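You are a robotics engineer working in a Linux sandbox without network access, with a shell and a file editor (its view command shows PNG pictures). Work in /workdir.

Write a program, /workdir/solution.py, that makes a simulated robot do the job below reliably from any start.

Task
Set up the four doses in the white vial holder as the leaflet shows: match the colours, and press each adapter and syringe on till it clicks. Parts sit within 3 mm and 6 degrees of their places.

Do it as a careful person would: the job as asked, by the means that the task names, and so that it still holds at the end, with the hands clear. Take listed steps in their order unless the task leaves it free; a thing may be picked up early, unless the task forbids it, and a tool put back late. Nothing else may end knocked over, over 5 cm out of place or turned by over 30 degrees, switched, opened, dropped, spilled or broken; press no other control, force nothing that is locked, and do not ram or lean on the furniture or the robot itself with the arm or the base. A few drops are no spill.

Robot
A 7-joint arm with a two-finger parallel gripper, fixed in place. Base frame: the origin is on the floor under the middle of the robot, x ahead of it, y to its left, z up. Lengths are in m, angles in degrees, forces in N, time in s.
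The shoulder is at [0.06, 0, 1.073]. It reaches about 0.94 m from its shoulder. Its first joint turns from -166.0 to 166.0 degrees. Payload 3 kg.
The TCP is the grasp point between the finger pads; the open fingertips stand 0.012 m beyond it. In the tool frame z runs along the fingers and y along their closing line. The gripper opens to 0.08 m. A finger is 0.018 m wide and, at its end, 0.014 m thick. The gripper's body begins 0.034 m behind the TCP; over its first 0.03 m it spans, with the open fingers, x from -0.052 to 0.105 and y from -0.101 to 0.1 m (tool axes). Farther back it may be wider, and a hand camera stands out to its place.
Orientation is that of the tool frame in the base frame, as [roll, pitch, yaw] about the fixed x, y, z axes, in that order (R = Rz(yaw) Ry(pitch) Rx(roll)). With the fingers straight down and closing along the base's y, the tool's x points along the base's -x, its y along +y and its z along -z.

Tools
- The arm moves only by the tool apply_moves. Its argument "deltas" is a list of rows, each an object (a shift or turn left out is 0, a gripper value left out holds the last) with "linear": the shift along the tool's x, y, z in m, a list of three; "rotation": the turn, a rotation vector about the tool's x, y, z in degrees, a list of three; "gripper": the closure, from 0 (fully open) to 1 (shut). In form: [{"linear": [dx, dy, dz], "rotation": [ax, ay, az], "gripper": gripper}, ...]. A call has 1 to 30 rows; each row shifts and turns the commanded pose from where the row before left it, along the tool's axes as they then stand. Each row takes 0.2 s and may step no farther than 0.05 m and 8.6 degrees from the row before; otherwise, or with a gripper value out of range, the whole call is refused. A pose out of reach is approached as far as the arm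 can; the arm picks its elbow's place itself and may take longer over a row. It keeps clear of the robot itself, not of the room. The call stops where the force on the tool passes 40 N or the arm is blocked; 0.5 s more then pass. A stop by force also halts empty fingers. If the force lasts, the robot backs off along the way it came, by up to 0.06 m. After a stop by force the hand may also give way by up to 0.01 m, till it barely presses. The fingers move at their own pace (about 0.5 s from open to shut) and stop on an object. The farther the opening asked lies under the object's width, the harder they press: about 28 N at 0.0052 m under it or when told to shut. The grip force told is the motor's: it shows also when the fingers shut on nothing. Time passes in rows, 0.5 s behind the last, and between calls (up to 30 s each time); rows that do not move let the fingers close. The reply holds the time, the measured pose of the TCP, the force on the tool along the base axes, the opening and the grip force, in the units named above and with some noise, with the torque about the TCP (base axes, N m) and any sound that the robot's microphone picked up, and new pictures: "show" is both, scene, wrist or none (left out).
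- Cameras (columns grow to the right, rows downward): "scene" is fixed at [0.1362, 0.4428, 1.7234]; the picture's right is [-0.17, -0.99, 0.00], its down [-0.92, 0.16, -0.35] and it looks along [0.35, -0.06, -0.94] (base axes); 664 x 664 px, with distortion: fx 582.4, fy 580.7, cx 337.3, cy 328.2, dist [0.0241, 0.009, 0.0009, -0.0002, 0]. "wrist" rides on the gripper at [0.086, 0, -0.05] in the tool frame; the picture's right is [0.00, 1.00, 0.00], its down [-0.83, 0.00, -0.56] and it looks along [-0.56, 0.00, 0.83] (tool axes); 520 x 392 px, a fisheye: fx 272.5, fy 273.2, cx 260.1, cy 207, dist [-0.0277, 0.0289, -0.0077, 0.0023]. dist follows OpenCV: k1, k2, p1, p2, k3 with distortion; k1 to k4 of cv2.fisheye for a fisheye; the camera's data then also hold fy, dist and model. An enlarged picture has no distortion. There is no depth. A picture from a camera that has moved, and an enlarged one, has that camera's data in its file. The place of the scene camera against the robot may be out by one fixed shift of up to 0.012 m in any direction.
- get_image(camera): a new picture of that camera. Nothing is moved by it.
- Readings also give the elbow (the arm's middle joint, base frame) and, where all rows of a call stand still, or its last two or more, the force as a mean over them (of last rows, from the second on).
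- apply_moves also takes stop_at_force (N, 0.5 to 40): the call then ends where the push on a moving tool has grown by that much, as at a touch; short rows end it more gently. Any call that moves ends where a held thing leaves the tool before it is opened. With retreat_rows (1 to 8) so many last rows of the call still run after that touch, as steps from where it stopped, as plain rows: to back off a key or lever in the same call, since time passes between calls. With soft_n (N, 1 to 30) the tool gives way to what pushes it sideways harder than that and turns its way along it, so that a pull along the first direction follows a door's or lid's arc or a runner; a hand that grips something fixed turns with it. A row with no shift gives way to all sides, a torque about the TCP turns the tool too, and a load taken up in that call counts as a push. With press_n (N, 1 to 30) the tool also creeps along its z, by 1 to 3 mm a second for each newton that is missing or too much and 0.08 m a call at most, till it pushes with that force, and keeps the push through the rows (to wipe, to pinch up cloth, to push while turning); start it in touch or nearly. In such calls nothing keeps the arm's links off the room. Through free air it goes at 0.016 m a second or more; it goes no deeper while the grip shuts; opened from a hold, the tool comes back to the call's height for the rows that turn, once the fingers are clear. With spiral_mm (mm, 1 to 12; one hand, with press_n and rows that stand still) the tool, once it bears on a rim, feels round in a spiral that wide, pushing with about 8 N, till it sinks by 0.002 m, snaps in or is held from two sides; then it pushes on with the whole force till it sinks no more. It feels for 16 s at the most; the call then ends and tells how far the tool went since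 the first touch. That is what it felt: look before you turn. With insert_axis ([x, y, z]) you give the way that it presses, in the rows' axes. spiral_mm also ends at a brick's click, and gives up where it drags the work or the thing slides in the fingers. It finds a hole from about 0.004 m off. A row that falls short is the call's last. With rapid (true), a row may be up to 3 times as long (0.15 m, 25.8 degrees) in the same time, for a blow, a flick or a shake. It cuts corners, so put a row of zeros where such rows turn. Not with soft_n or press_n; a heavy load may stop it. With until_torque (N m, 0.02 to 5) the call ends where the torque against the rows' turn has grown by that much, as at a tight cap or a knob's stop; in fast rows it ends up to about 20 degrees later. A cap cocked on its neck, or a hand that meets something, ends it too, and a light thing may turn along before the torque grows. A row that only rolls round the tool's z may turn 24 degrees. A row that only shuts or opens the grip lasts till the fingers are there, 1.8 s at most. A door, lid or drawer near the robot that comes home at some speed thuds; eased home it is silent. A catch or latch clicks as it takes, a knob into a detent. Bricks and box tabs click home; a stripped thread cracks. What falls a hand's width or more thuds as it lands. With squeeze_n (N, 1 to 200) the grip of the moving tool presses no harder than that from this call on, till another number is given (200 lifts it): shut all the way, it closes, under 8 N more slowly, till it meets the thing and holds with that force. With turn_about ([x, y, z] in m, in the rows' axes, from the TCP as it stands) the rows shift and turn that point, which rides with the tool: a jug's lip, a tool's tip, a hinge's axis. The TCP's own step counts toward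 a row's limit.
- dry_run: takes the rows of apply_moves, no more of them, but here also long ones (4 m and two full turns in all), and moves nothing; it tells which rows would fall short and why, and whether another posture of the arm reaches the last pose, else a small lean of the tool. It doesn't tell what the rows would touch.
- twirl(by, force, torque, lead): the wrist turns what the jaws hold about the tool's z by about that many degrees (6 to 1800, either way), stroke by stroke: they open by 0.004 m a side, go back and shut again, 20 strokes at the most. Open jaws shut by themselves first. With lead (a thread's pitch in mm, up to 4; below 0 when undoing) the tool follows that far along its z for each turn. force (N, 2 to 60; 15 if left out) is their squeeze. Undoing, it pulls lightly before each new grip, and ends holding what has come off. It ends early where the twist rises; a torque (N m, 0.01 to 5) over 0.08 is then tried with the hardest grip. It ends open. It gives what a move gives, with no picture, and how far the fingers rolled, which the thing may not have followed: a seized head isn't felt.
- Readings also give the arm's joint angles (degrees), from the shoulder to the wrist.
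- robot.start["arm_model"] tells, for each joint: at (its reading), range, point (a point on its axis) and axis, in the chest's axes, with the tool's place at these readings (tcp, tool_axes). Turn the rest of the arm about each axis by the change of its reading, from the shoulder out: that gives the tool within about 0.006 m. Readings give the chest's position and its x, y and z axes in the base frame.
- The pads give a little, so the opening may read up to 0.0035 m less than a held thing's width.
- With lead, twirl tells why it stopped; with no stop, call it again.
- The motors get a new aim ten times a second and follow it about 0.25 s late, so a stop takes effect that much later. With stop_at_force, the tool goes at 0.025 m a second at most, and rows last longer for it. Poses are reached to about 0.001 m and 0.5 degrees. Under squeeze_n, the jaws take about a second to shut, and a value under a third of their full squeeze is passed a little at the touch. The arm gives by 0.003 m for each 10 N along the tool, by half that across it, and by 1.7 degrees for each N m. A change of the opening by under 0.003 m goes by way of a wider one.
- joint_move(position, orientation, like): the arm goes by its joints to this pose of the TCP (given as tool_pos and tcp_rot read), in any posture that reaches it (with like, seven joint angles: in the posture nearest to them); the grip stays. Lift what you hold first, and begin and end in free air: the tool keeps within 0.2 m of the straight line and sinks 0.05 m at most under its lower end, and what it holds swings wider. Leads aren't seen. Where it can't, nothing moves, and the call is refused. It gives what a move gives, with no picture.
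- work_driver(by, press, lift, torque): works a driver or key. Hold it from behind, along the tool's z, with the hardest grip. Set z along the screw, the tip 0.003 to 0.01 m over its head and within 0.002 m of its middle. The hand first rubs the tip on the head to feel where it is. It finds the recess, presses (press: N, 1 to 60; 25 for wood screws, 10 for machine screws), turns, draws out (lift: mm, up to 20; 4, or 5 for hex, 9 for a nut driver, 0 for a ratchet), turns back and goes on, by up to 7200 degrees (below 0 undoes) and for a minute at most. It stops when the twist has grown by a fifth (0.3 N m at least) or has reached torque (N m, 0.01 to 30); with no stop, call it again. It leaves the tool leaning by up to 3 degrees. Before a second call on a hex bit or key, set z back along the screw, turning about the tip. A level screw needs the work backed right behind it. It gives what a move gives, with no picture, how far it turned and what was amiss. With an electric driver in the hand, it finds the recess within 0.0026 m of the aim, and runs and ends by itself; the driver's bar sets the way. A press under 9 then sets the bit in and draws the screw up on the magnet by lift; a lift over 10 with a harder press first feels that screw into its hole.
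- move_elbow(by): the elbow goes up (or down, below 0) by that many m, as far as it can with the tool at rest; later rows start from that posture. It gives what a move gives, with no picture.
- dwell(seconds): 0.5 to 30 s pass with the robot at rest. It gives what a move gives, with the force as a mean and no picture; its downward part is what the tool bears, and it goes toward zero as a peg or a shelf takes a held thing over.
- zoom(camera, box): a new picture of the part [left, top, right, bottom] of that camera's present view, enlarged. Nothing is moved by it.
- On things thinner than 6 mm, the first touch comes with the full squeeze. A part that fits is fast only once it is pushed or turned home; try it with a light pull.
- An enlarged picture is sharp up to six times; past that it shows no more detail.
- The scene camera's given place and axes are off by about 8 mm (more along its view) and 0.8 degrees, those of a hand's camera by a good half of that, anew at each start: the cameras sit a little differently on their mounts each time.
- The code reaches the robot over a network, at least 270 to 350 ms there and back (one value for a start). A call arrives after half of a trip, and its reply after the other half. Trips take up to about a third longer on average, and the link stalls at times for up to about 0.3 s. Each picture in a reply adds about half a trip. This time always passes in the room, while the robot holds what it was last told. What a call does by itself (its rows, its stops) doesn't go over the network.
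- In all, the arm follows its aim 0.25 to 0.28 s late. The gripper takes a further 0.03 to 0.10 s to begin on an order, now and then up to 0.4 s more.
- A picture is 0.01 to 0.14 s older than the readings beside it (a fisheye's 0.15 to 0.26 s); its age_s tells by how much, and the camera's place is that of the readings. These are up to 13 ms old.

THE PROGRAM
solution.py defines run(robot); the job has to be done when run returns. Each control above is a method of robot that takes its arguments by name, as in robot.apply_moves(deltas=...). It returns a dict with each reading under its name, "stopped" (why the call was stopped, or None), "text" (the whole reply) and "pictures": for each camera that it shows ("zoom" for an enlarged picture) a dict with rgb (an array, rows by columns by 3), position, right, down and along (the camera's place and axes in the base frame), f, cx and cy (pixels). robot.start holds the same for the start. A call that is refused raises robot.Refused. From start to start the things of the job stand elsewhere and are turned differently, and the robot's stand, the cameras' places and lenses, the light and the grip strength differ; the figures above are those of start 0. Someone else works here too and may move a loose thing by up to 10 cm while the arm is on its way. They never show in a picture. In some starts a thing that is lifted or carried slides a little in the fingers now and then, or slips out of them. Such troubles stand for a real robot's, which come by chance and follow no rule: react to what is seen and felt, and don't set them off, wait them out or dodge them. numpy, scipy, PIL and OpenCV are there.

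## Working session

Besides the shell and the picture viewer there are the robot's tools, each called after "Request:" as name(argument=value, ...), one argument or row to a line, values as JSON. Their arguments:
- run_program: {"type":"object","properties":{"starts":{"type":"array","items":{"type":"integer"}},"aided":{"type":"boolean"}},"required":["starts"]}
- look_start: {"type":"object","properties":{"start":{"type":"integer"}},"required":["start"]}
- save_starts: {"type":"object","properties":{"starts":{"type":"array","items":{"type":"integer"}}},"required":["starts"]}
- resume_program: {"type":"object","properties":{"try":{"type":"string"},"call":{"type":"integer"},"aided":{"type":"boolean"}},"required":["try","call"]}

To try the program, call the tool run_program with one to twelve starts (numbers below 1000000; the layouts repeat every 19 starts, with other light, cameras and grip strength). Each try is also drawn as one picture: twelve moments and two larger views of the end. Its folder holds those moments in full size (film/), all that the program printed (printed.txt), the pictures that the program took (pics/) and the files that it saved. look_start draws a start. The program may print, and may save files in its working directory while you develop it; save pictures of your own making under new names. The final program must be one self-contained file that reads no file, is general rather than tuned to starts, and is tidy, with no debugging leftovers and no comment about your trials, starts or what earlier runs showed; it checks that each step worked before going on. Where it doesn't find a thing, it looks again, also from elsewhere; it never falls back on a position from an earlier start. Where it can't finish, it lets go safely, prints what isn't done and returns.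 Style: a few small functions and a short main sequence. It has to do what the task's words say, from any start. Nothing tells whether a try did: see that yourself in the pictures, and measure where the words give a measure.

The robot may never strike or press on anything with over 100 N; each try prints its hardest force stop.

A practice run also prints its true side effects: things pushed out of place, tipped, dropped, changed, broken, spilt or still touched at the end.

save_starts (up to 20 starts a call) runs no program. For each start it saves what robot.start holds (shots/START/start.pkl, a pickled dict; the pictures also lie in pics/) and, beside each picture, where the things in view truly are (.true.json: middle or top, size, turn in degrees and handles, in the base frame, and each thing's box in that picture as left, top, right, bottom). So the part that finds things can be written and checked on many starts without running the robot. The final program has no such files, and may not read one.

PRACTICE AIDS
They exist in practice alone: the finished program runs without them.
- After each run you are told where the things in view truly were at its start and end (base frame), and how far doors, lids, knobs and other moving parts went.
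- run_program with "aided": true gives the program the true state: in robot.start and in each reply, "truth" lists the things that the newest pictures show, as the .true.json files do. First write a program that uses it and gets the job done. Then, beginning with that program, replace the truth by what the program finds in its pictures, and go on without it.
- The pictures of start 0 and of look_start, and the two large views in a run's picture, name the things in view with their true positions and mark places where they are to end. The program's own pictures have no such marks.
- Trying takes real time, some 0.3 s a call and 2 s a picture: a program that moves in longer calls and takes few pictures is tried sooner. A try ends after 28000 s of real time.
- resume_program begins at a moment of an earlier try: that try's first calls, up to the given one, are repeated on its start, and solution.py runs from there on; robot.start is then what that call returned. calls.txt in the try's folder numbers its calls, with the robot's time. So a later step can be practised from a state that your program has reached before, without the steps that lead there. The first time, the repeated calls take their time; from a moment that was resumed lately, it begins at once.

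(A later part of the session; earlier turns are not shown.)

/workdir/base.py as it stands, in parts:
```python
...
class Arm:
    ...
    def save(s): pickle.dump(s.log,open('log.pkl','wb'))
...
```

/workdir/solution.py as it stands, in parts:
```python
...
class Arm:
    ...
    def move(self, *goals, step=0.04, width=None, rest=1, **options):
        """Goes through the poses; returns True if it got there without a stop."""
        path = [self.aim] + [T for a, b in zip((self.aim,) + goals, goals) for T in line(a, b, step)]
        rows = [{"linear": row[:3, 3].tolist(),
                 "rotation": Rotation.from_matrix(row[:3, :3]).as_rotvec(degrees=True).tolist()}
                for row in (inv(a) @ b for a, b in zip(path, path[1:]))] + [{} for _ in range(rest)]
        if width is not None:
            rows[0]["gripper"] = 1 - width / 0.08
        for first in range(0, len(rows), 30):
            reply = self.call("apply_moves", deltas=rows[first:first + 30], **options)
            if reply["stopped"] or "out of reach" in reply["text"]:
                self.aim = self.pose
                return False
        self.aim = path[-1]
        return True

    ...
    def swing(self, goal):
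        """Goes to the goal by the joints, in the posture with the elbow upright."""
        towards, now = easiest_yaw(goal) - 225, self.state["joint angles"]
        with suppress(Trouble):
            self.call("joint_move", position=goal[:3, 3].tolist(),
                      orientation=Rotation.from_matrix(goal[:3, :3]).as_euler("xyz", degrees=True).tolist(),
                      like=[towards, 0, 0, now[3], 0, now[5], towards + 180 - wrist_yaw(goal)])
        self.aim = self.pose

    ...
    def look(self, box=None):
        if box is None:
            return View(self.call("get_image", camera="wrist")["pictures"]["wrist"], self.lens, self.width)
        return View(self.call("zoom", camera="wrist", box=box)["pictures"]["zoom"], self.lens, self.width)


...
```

Request:
run_program(
  starts=[2036,2037,2038,2039,2040,2041,2042],
)

```text
start 2036: the program ran to its end; ended at 637 s after 350 calls; force stops 0; side effects: none; picture: runs/053_start2036/film.png
truly, at the start (base frame, m): neck plate middle [0.46, 0.521, 0.746], turned -28.0 degrees; blue band vial middle [0.294, 0.405, 0.775], turned 176.0 degrees; red band vial middle [0.144, 0.425, 0.775], turned -141.0 degrees; green band vial middle [0.221, 0.651, 0.775], turned 131.0 degrees; yellow band vial middle [0.146, 0.584, 0.775], turned 109.0 degrees; blue vial adapter middle [0.215, 0.465, 0.757], turned -80.0 degrees; blue band syringe middle [0.56, 0.322, 0.811], turned -45.0 degrees; red vial adapter middle [0.291, 0.26, 0.757], turned 121.0 degrees; red band syringe middle [0.483, 0.243, 0.811], turned -45.0 degrees; green vial adapter middle [0.303, 0.614, 0.757], turned 120.0 degrees; green band syringe middle [0.522, 0.283, 0.811], turned -45.0 degrees; yellow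 vial adapter middle [0.173, 0.354, 0.757], turned 31.0 degrees; yellow band syringe middle [0.441, 0.203, 0.811], turned -45.0 degrees; red tape gun middle [0.062, 0.696, 0.769], turned 55.0 degrees
truly, at the end (base frame, m): neck plate middle [0.352, 0.436, 0.799], turned -45.0 degrees; blue band vial middle [0.285, 0.503, 0.781], turned 176.0 degrees; red band vial middle [0.329, 0.459, 0.781], turned -142.0 degrees; green band vial middle [0.373, 0.415, 0.781], turned 131.0 degrees; yellow band vial middle [0.417, 0.371, 0.781], turned 45.0 degrees; blue vial adapter middle [0.285, 0.503, 0.824], turned -77.0 degrees; blue band syringe middle [0.285, 0.502, 0.897], turned -45.0 degrees; red vial adapter middle [0.329, 0.459, 0.824], turned 120.0 degrees; red band syringe middle [0.329, 0.458, 0.897], turned -46.0 degrees; green vial adapter middle [0.373, 0.415, 0.824], turned 119.0 degrees; green band syringe middle [0.374, 0.415, 0.897], turned -45.0 degrees; yellow vial adapter middle [0.417, 0.371, 0.824], turned 30.0 degrees; yellow band syringe middle [0.418, 0.371, 0.897], turned -45.0 degrees; syringe stand middle [0.501, 0.263, 0.76], turned -45.0 degrees
truly, parts that move: left spill locker door turns from 0 (shut) to 105 (open) degrees: 0 at the start, 0 to 0 on the way, 0 at the end; brown ward carton right top flap turns from 90 (shut) to 0 (open) degrees: -0 at the start, -0 to -0 on the way, -0 at the end; brown ward carton right wall turns from 90 (shut) to 0 (open) degrees: 2 at the start, 2 to 2 on the way, 2 at the end
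Trouble with the vial of dose 4: it slipped out.
All four doses are set up.

start 2037: the program ran to its end; ended at 592 s after 333 calls; force stops 0; side effects: none; picture: runs/053_start2037/film.png
truly, at the start (base frame, m): neck plate middle [0.789, 0.186, 0.746], turned -96.0 degrees; blue band vial middle [0.473, 0.34, 0.775], turned -6.0 degrees; red band vial middle [0.581, 0.318, 0.775], turned 9.0 degrees; green band vial middle [0.692, 0.316, 0.775], turned 168.0 degrees; yellow band vial middle [0.484, 0.209, 0.775], turned 53.0 degrees; blue vial adapter middle [0.565, 0.024, 0.757], turned -107.0 degrees; blue band syringe middle [0.752, -0.088, 0.811], turned -84.0 degrees; red vial adapter middle [0.557, 0.203, 0.757], turned 95.0 degrees; red band syringe middle [0.642, -0.101, 0.811], turned -84.0 degrees; green vial adapter middle [0.56, 0.108, 0.757], turned 28.0 degrees; green band syringe middle [0.697, -0.095, 0.811], turned -84.0 degrees; yellow vial adapter middle [0.479, 0.084, 0.757], turned -20.0 degrees; yellow band syringe middle [0.584, -0.106, 0.811], turned -84.0 degrees; syringe stand middle [0.668, -0.097, 0.76], turned -84.0 degrees
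truly, at the end (base frame, m): neck plate middle [0.657, 0.11, 0.799], turned -90.0 degrees; blue band vial middle [0.656, 0.203, 0.781], turned -5.0 degrees; red band vial middle [0.657, 0.142, 0.781], turned 7.0 degrees; green band vial middle [0.657, 0.079, 0.781], turned 169.0 degrees; yellow band vial middle [0.656, 0.017, 0.781], turned -96.0 degrees; blue vial adapter middle [0.656, 0.203, 0.824], turned -105.0 degrees; blue band syringe middle [0.657, 0.202, 0.897], turned -88.0 degrees; red vial adapter middle [0.657, 0.142, 0.824], turned 93.0 degrees; red band syringe middle [0.657, 0.141, 0.897], turned -89.0 degrees; green vial adapter middle [0.657, 0.079, 0.824], turned 30.0 degrees; green band syringe middle [0.657, 0.078, 0.897], turned -89.0 degrees; yellow vial adapter middle [0.656, 0.017, 0.824], turned 21.0 degrees; yellow band syringe middle [0.657, 0.016, 0.897], turned -90.0 degrees; syringe stand middle [0.668, -0.097, 0.76], turned -84.0 degrees
truly, parts that move: left spill locker door turns from 0 (shut) to 105 (open) degrees: 0 at the start, 0 to 0 on the way, 0 at the end; brown ward carton right bottom flap turns from 90 (shut) to 0 (open) degrees: -0 at the start, -0 to -0 on the way, -0 at the end; brown ward carton right wall turns from 90 (shut) to 0 (open) degrees: 2 at the start, 2 to 2 on the way, 2 at the end; brown ward carton right top flap turns from 90 (shut) to 0 (open) degrees: -0 at the start, -0 to -0 on the way, -0 at the end
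All four doses are set up.

start 2038: the program ran to its end; ended at 665 s after 373 calls; force stops 0; side effects: none; picture: runs/053_start2038/film.png
truly, at the start (base frame, m): neck plate middle [0.444, 0.51, 0.746], turned -47.0 degrees; blue band vial middle [0.137, 0.413, 0.775], turned 12.0 degrees; red band vial middle [0.162, 0.54, 0.775], turned -117.0 degrees; green band vial middle [0.284, 0.621, 0.775], turned -128.0 degrees; yellow band vial middle [0.271, 0.36, 0.775], turned -141.0 degrees; blue vial adapter middle [0.202, 0.292, 0.757], turned -136.0 degrees; blue band syringe middle [0.492, 0.271, 0.811], turned -44.0 degrees; red vial adapter middle [0.202, 0.488, 0.757], turned -58.0 degrees; red band syringe middle [0.415, 0.192, 0.811], turned -44.0 degrees; green vial adapter middle [0.196, 0.352, 0.757], turned -149.0 degrees; green band syringe middle [0.455, 0.232, 0.811], turned -44.0 degrees; yellow vial adapter middle [0.328, 0.324, 0.757], turned 16.0 degrees; yellow band syringe middle [0.375, 0.151, 0.811], turned -44.0 degrees; syringe stand middle [0.433, 0.211, 0.76], turned -44.0 degrees; dose leaflet middle [0.484, 0.707, 0.873], turned -41.0 degrees; red tape gun middle [0.062, 0.696, 0.769], turned 55.0 degrees
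truly, at the end (base frame, m): neck plate middle [0.352, 0.436, 0.799], turned -45.0 degrees; blue band vial middle [0.286, 0.502, 0.781], turned 10.0 degrees; red band vial middle [0.33, 0.459, 0.781], turned -118.0 degrees; green band vial middle [0.373, 0.415, 0.781], turned -128.0 degrees; yellow band vial middle [0.418, 0.371, 0.781], turned -92.0 degrees; blue vial adapter middle [0.286, 0.502, 0.824], turned -131.0 degrees; blue band syringe middle [0.287, 0.502, 0.897], turned -45.0 degrees; red vial adapter middle [0.33, 0.459, 0.824], turned -57.0 degrees; red band syringe middle [0.331, 0.459, 0.897], turned -45.0 degrees; green vial adapter middle [0.373, 0.415, 0.824], turned -147.0 degrees; green band syringe middle [0.374, 0.415, 0.897], turned -45.0 degrees; yellow vial adapter middle [0.418, 0.371, 0.824], turned -16.0 degrees; yellow band syringe middle [0.418, 0.371, 0.897], turned -45.0 degrees; syringe stand middle [0.434, 0.211, 0.76], turned -44.0 degrees
truly, parts that move: left spill locker door turns from 0 (shut) to 105 (open) degrees: 0 at the start, 0 to 0 on the way, 0 at the end; brown ward carton right wall turns from 90 (shut) to 0 (open) degrees: 2 at the start, 2 to 2 on the way, 2 at the end
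Trouble with the adapter of dose 1: it is no longer where it was seen.
All four doses are set up.

start 2039: the program ran to its end; ended at 725 s after 405 calls; force stops 0; side effects: none; picture: runs/053_start2039/film.png
truly, at the start (base frame, m): neck plate middle [0.526, 0.537, 0.746], turned -43.0 degrees; blue band vial middle [0.253, 0.382, 0.775], turned -90.0 degrees; red band vial middle [0.31, 0.741, 0.775], turned 144.0 degrees; green band vial middle [0.214, 0.608, 0.775], turned -141.0 degrees; yellow band vial middle [0.357, 0.284, 0.775], turned -97.0 degrees; blue vial adapter middle [0.221, 0.53, 0.757], turned -73.0 degrees; blue band syringe middle [0.566, 0.381, 0.811], turned -44.0 degrees; red vial adapter middle [0.312, 0.431, 0.757], turned -29.0 degrees; red band syringe middle [0.49, 0.301, 0.811], turned -44.0 degrees; green vial adapter middle [0.143, 0.529, 0.757], turned -87.0 degrees; green band syringe middle [0.529, 0.341, 0.811], turned -44.0 degrees; yellow vial adapter middle [0.183, 0.455, 0.757], turned 109.0 degrees; yellow band syringe middle [0.45, 0.26, 0.811], turned -44.0 degrees; syringe stand middle [0.508, 0.321, 0.76], turned -44.0 degrees
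truly, at the end (base frame, m): neck plate middle [0.387, 0.472, 0.799], turned -45.0 degrees; blue band vial middle [0.32, 0.538, 0.781], turned -89.0 degrees; red band vial middle [0.364, 0.494, 0.781], turned 145.0 degrees; green band vial middle [0.408, 0.45, 0.781], turned -141.0 degrees; yellow band vial middle [0.452, 0.406, 0.781], turned -135.0 degrees; blue vial adapter middle [0.32, 0.538, 0.824], turned -72.0 degrees; blue band syringe middle [0.321, 0.538, 0.897], turned -45.0 degrees; red vial adapter middle [0.364, 0.494, 0.824], turned -27.0 degrees; red band syringe middle [0.365, 0.493, 0.897], turned -45.0 degrees; green vial adapter middle [0.408, 0.45, 0.824], turned -87.0 degrees; green band syringe middle [0.409, 0.451, 0.897], turned -45.0 degrees; yellow vial adapter middle [0.452, 0.406, 0.824], turned 61.0 degrees; yellow band syringe middle [0.453, 0.407, 0.897], turned -45.0 degrees; syringe stand middle [0.508, 0.321, 0.76], turned -44.0 degrees
truly, parts that move: left spill locker door turns from 0 (shut) to 105 (open) degrees: 0 at the start, 0 to 0 on the way, 0 at the end; brown ward carton right top flap turns from 90 (shut) to 0 (open) degrees: -0 at the start, -0 to -0 on the way, -0 at the end; brown ward carton right wall turns from 90 (shut) to 0 (open) degrees: 2 at the start, 2 to 2 on the way, 2 at the end; brown ward carton right bottom flap turns from 90 (shut) to 0 (open) degrees: -0 at the start, -0 to -0 on the way, -0 at the end
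Trouble with the neck plate: the hand met something on its way down.
Trouble with the neck plate: it slipped out.
All four doses are set up.

start 2040: the program ran to its end; ended at 562 s after 318 calls; force stops 1, the hardest at 40 N; side effects: none; picture: runs/053_start2040/film.png
truly, at the start (base frame, m): neck plate middle [0.468, 0.496, 0.746], turned -40.0 degrees; blue band vial middle [0.29, 0.593, 0.775], turned -103.0 degrees; red band vial middle [0.204, 0.441, 0.775], turned 0.0 degrees; green band vial middle [0.353, 0.648, 0.775], turned 135.0 degrees; yellow band vial middle [0.169, 0.525, 0.775], turned -78.0 degrees; blue vial adapter middle [0.218, 0.571, 0.757], turned 80.0 degrees; blue band syringe middle [0.601, 0.298, 0.811], turned -48.0 degrees; red vial adapter middle [0.334, 0.287, 0.757], turned 66.0 degrees; red band syringe middle [0.519, 0.224, 0.811], turned -48.0 degrees; green vial adapter middle [0.281, 0.32, 0.757], turned 84.0 degrees; green band syringe middle [0.561, 0.261, 0.811], turned -48.0 degrees; yellow vial adapter middle [0.408, 0.245, 0.757], turned -86.0 degrees; yellow band syringe middle [0.476, 0.186, 0.811], turned -48.0 degrees; syringe stand middle [0.538, 0.242, 0.76], turned -48.0 degrees
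truly, at the end (base frame, m): neck plate middle [0.386, 0.401, 0.799], turned -45.0 degrees; blue band vial middle [0.321, 0.466, 0.781], turned -103.0 degrees; red band vial middle [0.364, 0.424, 0.781], turned 0.0 degrees; green band vial middle [0.408, 0.379, 0.781], turned 136.0 degrees; yellow band vial middle [0.452, 0.335, 0.781], turned -68.0 degrees; blue vial adapter middle [0.321, 0.466, 0.824], turned 78.0 degrees; blue band syringe middle [0.322, 0.467, 0.897], turned -45.0 degrees; red vial adapter middle [0.364, 0.424, 0.824], turned 65.0 degrees; red band syringe middle [0.365, 0.424, 0.897], turned -45.0 degrees; green vial adapter middle [0.408, 0.379, 0.824], turned 94.0 degrees; green band syringe middle [0.409, 0.379, 0.897], turned -45.0 degrees; yellow vial adapter middle [0.452, 0.335, 0.824], turned -86.0 degrees; yellow band syringe middle [0.453, 0.335, 0.897], turned -45.0 degrees; syringe stand middle [0.539, 0.242, 0.76], turned -48.0 degrees
truly, parts that move: left spill locker door turns from 0 (shut) to 105 (open) degrees: 0 at the start, 0 to 0 on the way, 0 at the end; brown ward carton right wall turns from 90 (shut) to 0 (open) degrees: 2 at the start, 2 to 2 on the way, 2 at the end; brown ward carton right bottom flap turns from 90 (shut) to 0 (open) degrees: -0 at the start, -0 to -0 on the way, -0 at the end
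All four doses are set up.

start 2041: the program ran to its end; ended at 564 s after 329 calls; force stops 0; side effects: none; picture: runs/053_start2041/film.png
truly, at the start (base frame, m): neck plate middle [0.583, 0.14, 0.746], turned -70.0 degrees; blue band vial middle [0.295, 0.272, 0.775], turned -154.0 degrees; red band vial middle [0.44, 0.319, 0.775], turned -13.0 degrees; green band vial middle [0.387, 0.184, 0.775], turned -40.0 degrees; yellow band vial middle [0.303, 0.138, 0.775], turned -29.0 degrees; blue vial adapter middle [0.361, 0.033, 0.757], turned 13.0 degrees; blue band syringe middle [0.583, -0.166, 0.811], turned -94.0 degrees; red vial adapter middle [0.306, -0.113, 0.757], turned 84.0 degrees; red band syringe middle [0.473, -0.159, 0.811], turned -94.0 degrees; green vial adapter middle [0.361, -0.033, 0.757], turned -39.0 degrees; green band syringe middle [0.529, -0.163, 0.811], turned -94.0 degrees; yellow vial adapter middle [0.278, 0.019, 0.757], turned 24.0 degrees; yellow band syringe middle [0.416, -0.154, 0.811], turned -94.0 degrees; syringe stand middle [0.5, -0.16, 0.76], turned -94.0 degrees; left spill locker door middle [0.656, -0.435, 0.925], turned to 0.0 degrees (shut 0.0, open 105.0)
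truly, at the end (base frame, m): neck plate middle [0.457, 0.061, 0.799], turned -90.0 degrees; blue band vial middle [0.457, 0.154, 0.781], turned -155.0 degrees; red band vial middle [0.457, 0.092, 0.781], turned -15.0 degrees; green band vial middle [0.457, 0.03, 0.781], turned -40.0 degrees; yellow band vial middle [0.457, -0.032, 0.781], turned 11.0 degrees; blue vial adapter middle [0.457, 0.154, 0.824], turned 13.0 degrees; blue band syringe middle [0.458, 0.153, 0.897], turned -90.0 degrees; red vial adapter middle [0.457, 0.092, 0.824], turned 84.0 degrees; red band syringe middle [0.458, 0.092, 0.897], turned -90.0 degrees; green vial adapter middle [0.457, 0.03, 0.824], turned -40.0 degrees; green band syringe middle [0.457, 0.03, 0.897], turned -90.0 degrees; yellow vial adapter middle [0.457, -0.032, 0.824], turned 43.0 degrees; yellow band syringe middle [0.457, -0.032, 0.897], turned -90.0 degrees; syringe stand middle [0.501, -0.161, 0.76], turned -94.0 degrees; dose leaflet middle [0.775, 0.121, 0.873], turned -92.0 degrees
truly, parts that move: left spill locker door turns from 0 (shut) to 105 (open) degrees: 0 at the start, 0 to 0 on the way, 0 at the end; brown ward carton right bottom flap turns from 90 (shut) to 0 (open) degrees: -0 at the start, -0 to -0 on the way, -0 at the end; brown ward carton right wall turns from 90 (shut) to 0 (open) degrees: 2 at the start, 2 to 2 on the way, 2 at the end
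All four doses are set up.

start 2042: the program ran to its end; ended at 615 s after 341 calls; force stops 0; side effects: none; picture: runs/053_start2042/film.png
truly, at the start (base frame, m): neck plate middle [0.462, 0.482, 0.746], turned -41.0 degrees; blue band vial middle [0.146, 0.517, 0.775], turned 109.0 degrees; red band vial middle [0.141, 0.414, 0.775], turned 81.0 degrees; green band vial middle [0.242, 0.534, 0.775], turned -43.0 degrees; yellow band vial middle [0.225, 0.342, 0.775], turned 54.0 degrees; blue vial adapter middle [0.201, 0.468, 0.757], turned 155.0 degrees; blue band syringe middle [0.591, 0.331, 0.811], turned -41.0 degrees; red vial adapter middle [0.344, 0.335, 0.757], turned 152.0 degrees; red band syringe middle [0.519, 0.247, 0.811], turned -41.0 degrees; green vial adapter middle [0.365, 0.281, 0.757], turned 64.0 degrees; green band syringe middle [0.556, 0.289, 0.811], turned -41.0 degrees; yellow vial adapter middle [0.395, 0.234, 0.757], turned 39.0 degrees; yellow band syringe middle [0.481, 0.204, 0.811], turned -41.0 degrees; syringe stand middle [0.536, 0.267, 0.76], turned -41.0 degrees; left spill locker door middle [0.878, 0.191, 0.925], turned to 0.0 degrees (shut 0.0, open 105.0)
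truly, at the end (base frame, m): neck plate middle [0.387, 0.401, 0.799], turned -45.0 degrees; blue band vial middle [0.321, 0.467, 0.781], turned 110.0 degrees; red band vial middle [0.365, 0.424, 0.781], turned 81.0 degrees; green band vial middle [0.409, 0.38, 0.781], turned -43.0 degrees; yellow band vial middle [0.452, 0.336, 0.781], turned -97.0 degrees; blue vial adapter middle [0.321, 0.467, 0.824], turned 156.0 degrees; blue band syringe middle [0.322, 0.467, 0.897], turned -45.0 degrees; red vial adapter middle [0.365, 0.424, 0.824], turned 154.0 degrees; red band syringe middle [0.365, 0.424, 0.897], turned -45.0 degrees; green vial adapter middle [0.409, 0.38, 0.824], turned 64.0 degrees; green band syringe middle [0.41, 0.38, 0.897], turned -44.0 degrees; yellow vial adapter middle [0.452, 0.336, 0.824], turned 28.0 degrees; yellow band syringe middle [0.453, 0.336, 0.897], turned -45.0 degrees; syringe stand middle [0.536, 0.267, 0.76], turned -41.0 degrees
truly, parts that move: left spill locker door turns from 0 (shut) to 105 (open) degrees: 0 at the start, 0 to 0 on the way, 0 at the end; brown ward carton right wall turns from 90 (shut) to 0 (open) degrees: 2 at the start, 2 to 2 on the way, 2 at the end; brown ward carton right bottom flap turns from 90 (shut) to 0 (open) degrees: -0 at the start, -0 to -0 on the way, -0 at the end
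All four doses are set up.
```

```bash
cd /workdir && cmp solution.py runs/053_start2042/solution.py && cmp solution.py runs/051_start2024/solution.py && echo same; python - <<'EOF'
from PIL import Image, ImageDraw
import glob
fs = sorted(glob.glob('runs/051_start*/film.png')+glob.glob('runs/053_start*/film.png'))
W,H=400,300
m=Image.new('RGB',(W*4,H*5))
for i,f in enumerate(fs):
    im=Image.open(f).convert('RGB').crop((694,600,1226,1000)).resize((W,H))
    ImageDraw.Draw(im).text((4,4),f.split('start')[1][:4],fill='white')
    m.paste(im,(W*(i%4),H*(i//4)))
m.save('tmp/ends.png'); print(len(fs))
EOF
awk '{printf "%s ", $0; if (NR%10==0) print ""}' runs/053_start2040/calls.txt | sed 's/apply_moves/M/g; s/get_image/I/g; s/joint_move/J/g; s/zoom/Z/g; s/ s / /g'
```

```text
same
19
1 4.9 M 2 5.2 I 3 8.0 M 4 8.4 I 5 11.2 M 6 11.6 I 7 15.1 M 8 15.4 I 9 19.4 M 10 19.8 I 
11 23.0 M 12 23.3 I 13 26.3 M 14 26.7 I 15 31.5 M 16 31.9 I 17 35.2 M 18 35.6 I 19 39.3 M 20 39.7 I 
21 43.1 M 22 43.5 I 23 47.1 M 24 47.5 I 25 68.7 M 26 69.0 Z 27 70.8 M 28 72.3 M 29 73.7 M 30 75.0 M 
31 77.1 M 32 78.4 M 33 78.8 Z 34 80.9 M 35 81.2 Z 36 86.0 M 37 86.4 Z 38 87.9 M 39 89.2 M 40 90.6 M 
41 93.3 M 42 93.7 Z 43 95.2 M 44 97.9 M 45 100.5 M 46 100.9 Z 47 102.7 M 48 104.0 M 49 105.3 M 50 106.5 M 
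51 108.3 M 52 109.7 M 53 110.0 Z 54 112.1 M 55 112.4 Z 56 117.7 M 57 118.0 Z 58 119.5 M 59 120.8 M 60 122.1 M 
61 125.0 M 62 125.3 Z 63 126.8 M 64 129.5 M 65 132.8 M 66 133.2 Z 67 134.9 M 68 136.2 M 69 137.8 M 70 139.0 M 
71 140.9 M 72 142.5 M 73 142.9 Z 74 145.0 M 75 145.4 Z 76 151.5 M 77 151.9 Z 78 153.5 M 79 154.7 M 80 156.0 M 
81 158.9 M 82 159.2 Z 83 160.7 M 84 163.4 M 85 167.0 M 86 167.3 Z 87 169.1 M 88 170.3 M 89 171.6 M 90 172.9 M 
91 174.8 M 92 176.4 M 93 176.8 Z 94 179.0 M 95 179.4 Z 96 186.5 M 97 186.9 Z 98 188.4 M 99 189.6 M 100 190.9 M 
101 193.7 M 102 194.1 Z 103 195.6 M 104 198.2 M 105 203.6 M 106 203.9 Z 107 206.1 J 108 208.9 M 109 209.3 Z 110 212.3 J 
111 215.4 M 112 215.8 Z 113 221.1 M 114 221.4 Z 115 223.2 M 116 224.7 M 117 226.0 M 118 227.2 M 119 229.2 M 120 230.9 M 
121 231.4 Z 122 233.4 M 123 233.8 Z 124 238.0 M 125 238.3 Z 126 239.9 M 127 241.1 M 128 242.4 M 129 245.2 M 130 245.6 Z 
131 247.0 M 132 249.7 M 133 254.0 M 134 254.3 Z 135 257.4 M 136 257.8 Z 137 260.4 J 138 264.8 M 139 265.2 Z 140 266.9 M 
141 268.5 M 142 269.9 M 143 271.4 M 144 273.3 M 145 274.7 M 146 275.0 Z 147 277.2 M 148 277.5 Z 149 282.1 M 150 282.4 Z 
151 284.0 M 152 285.3 M 153 286.5 M 154 289.4 M 155 289.8 Z 156 291.4 M 157 294.1 M 158 297.9 M 159 298.2 Z 160 299.9 M 
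161 301.2 M 162 302.5 M 163 304.0 M 164 305.9 M 165 307.2 M 166 307.5 Z 167 309.7 M 168 310.1 Z 169 314.4 M 170 314.8 Z 
171 316.3 M 172 317.6 M 173 318.9 M 174 321.7 M 175 322.1 Z 176 323.9 M 177 326.6 M 178 330.1 M 179 330.4 Z 180 332.1 M 
181 333.4 M 182 334.7 M 183 336.0 M 184 337.8 M 185 338.9 M 186 340.5 M 187 340.9 Z 188 343.1 M 189 343.4 Z 190 347.8 M 
191 348.1 Z 192 349.6 M 193 350.9 M 194 352.2 M 195 354.9 M 196 355.3 Z 197 356.9 M 198 359.6 M 199 364.2 M 200 364.5 Z 
201 366.4 M 202 367.8 M 203 369.2 M 204 370.5 M 205 372.4 M 206 373.6 M 207 374.0 Z 208 376.1 M 209 376.6 Z 210 380.9 M 
211 381.2 Z 212 382.8 M 213 384.1 M 214 385.4 M 215 388.3 M 216 388.7 Z 217 390.2 M 218 392.9 M 219 396.3 M 220 396.6 Z 
221 398.5 J 222 401.4 M 223 401.8 Z 224 405.1 J 225 409.2 M 226 409.5 Z 227 411.2 M 228 412.7 M 229 414.1 M 230 415.4 M 
231 417.3 M 232 418.6 M 233 419.0 Z 234 422.0 M 235 422.4 Z 236 428.4 M 237 428.7 Z 238 430.2 M 239 431.5 M 240 432.7 M 
241 435.3 M 242 435.7 Z 243 437.2 M 244 438.6 M 245 439.7 M 246 442.4 M 247 446.2 M 248 446.6 Z 249 448.3 M 250 449.8 M 
251 451.1 M 252 452.4 M 253 454.2 M 254 455.5 M 255 455.9 Z 256 458.8 M 257 459.1 Z 258 464.3 M 259 464.7 Z 260 466.2 M 
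261 467.5 M 262 468.7 M 263 471.3 M 264 471.7 Z 265 473.2 M 266 474.7 M 267 476.0 M 268 478.6 M 269 482.2 M 270 482.6 Z 
271 484.4 M 272 485.7 M 273 487.0 M 274 488.3 M 275 490.2 M 276 491.5 M 277 491.8 Z 278 494.8 M 279 495.2 Z 280 499.8 M 
281 500.1 Z 282 501.6 M 283 502.9 M 284 504.2 M 285 506.7 M 286 507.1 Z 287 508.6 M 288 510.1 M 289 511.3 M 290 514.0 M 
291 517.4 M 292 517.8 Z 293 519.5 M 294 521.0 M 295 522.3 M 296 523.5 M 297 525.4 M 298 526.8 M 299 527.1 Z 300 530.0 M 
301 530.4 Z 302 534.6 M 303 534.9 Z 304 536.5 M 305 537.7 M 306 539.0 M 307 541.5 M 308 541.8 Z 309 543.6 M 310 545.1 M 
311 546.4 M 312 549.0 M 313 553.7 M 314 554.1 Z 315 556.1 J 316 559.0 M 317 559.4 Z 318 561.7 M 
```

View /workdir/tmp/ends.png

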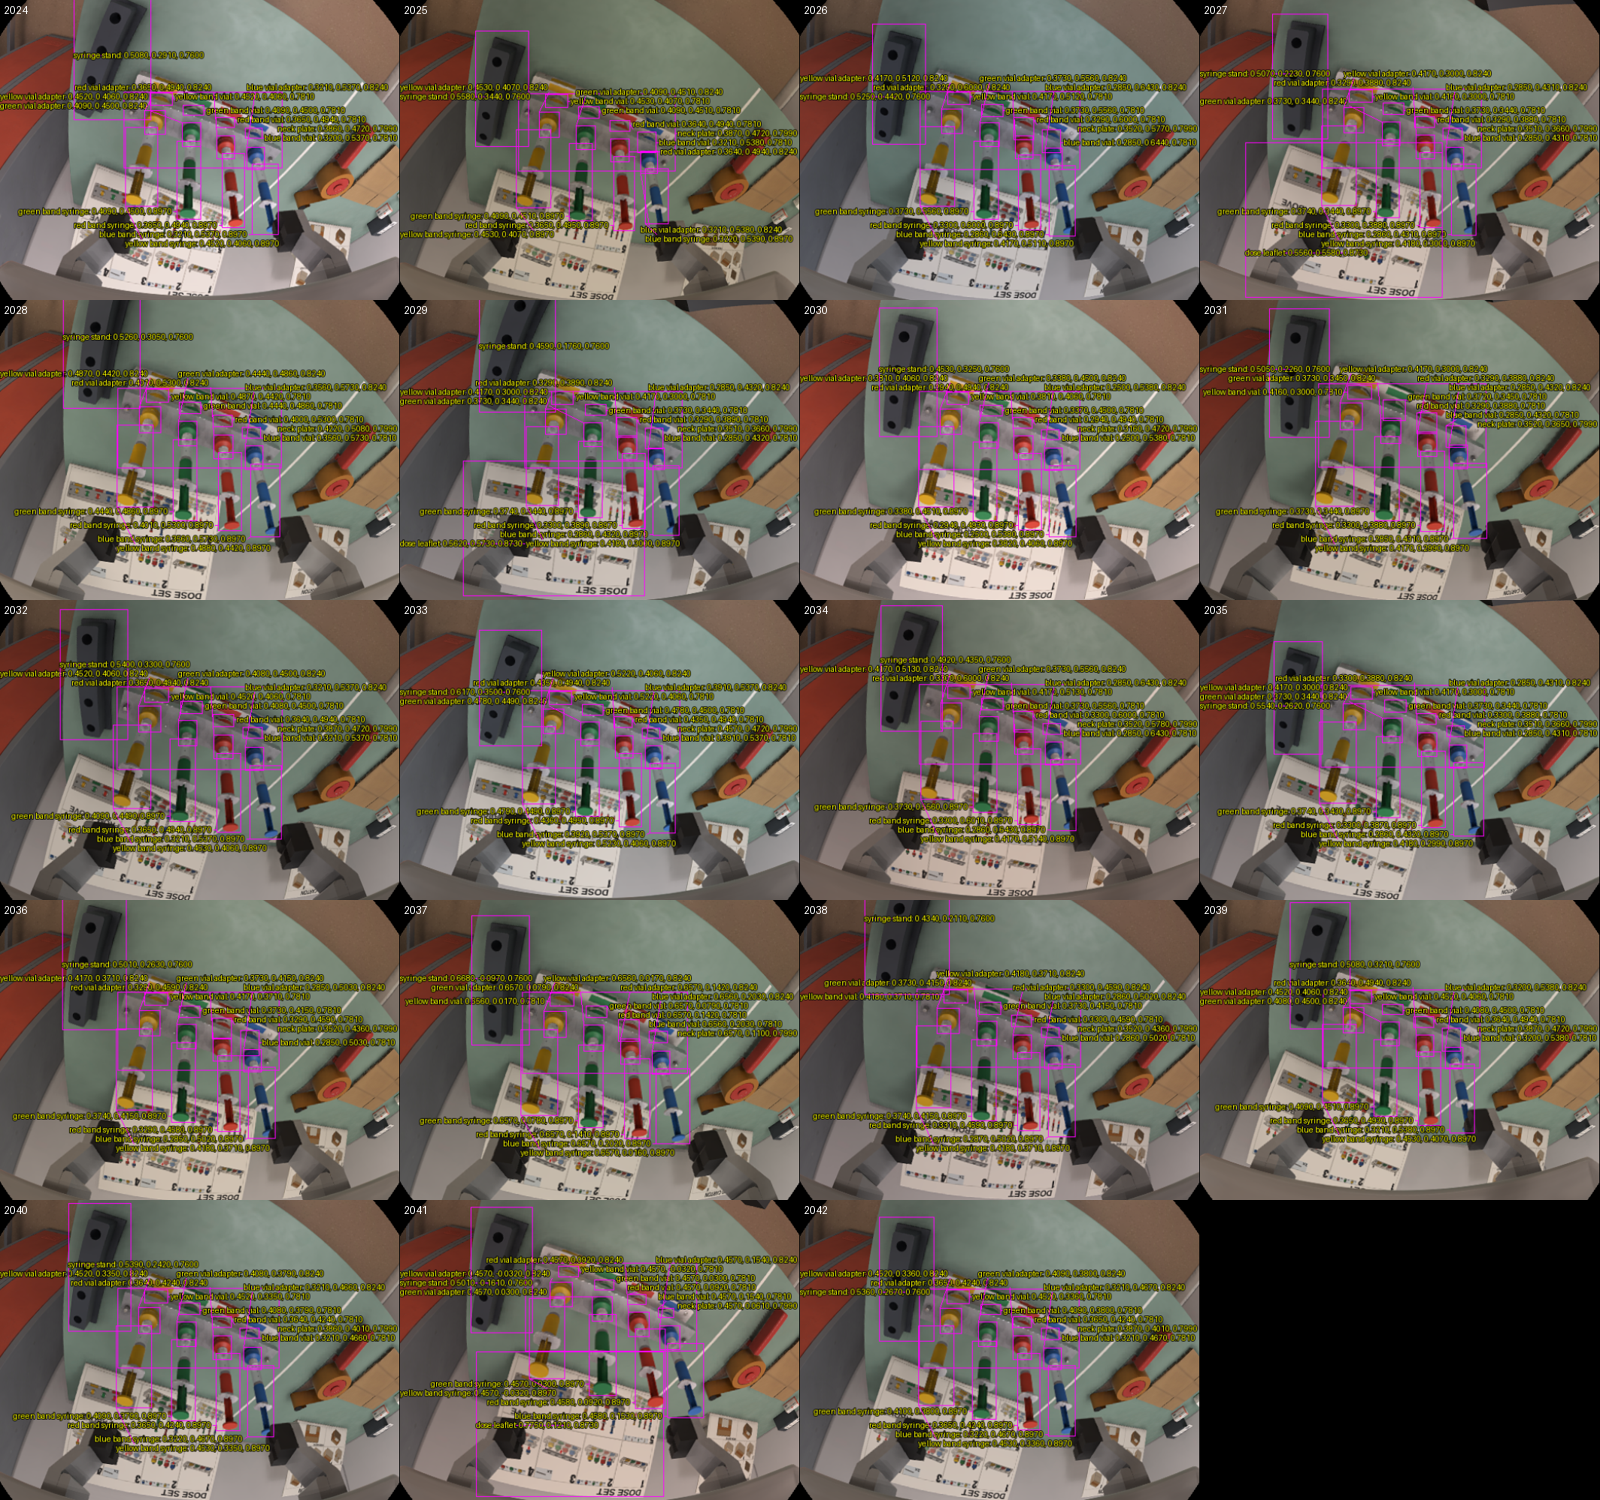

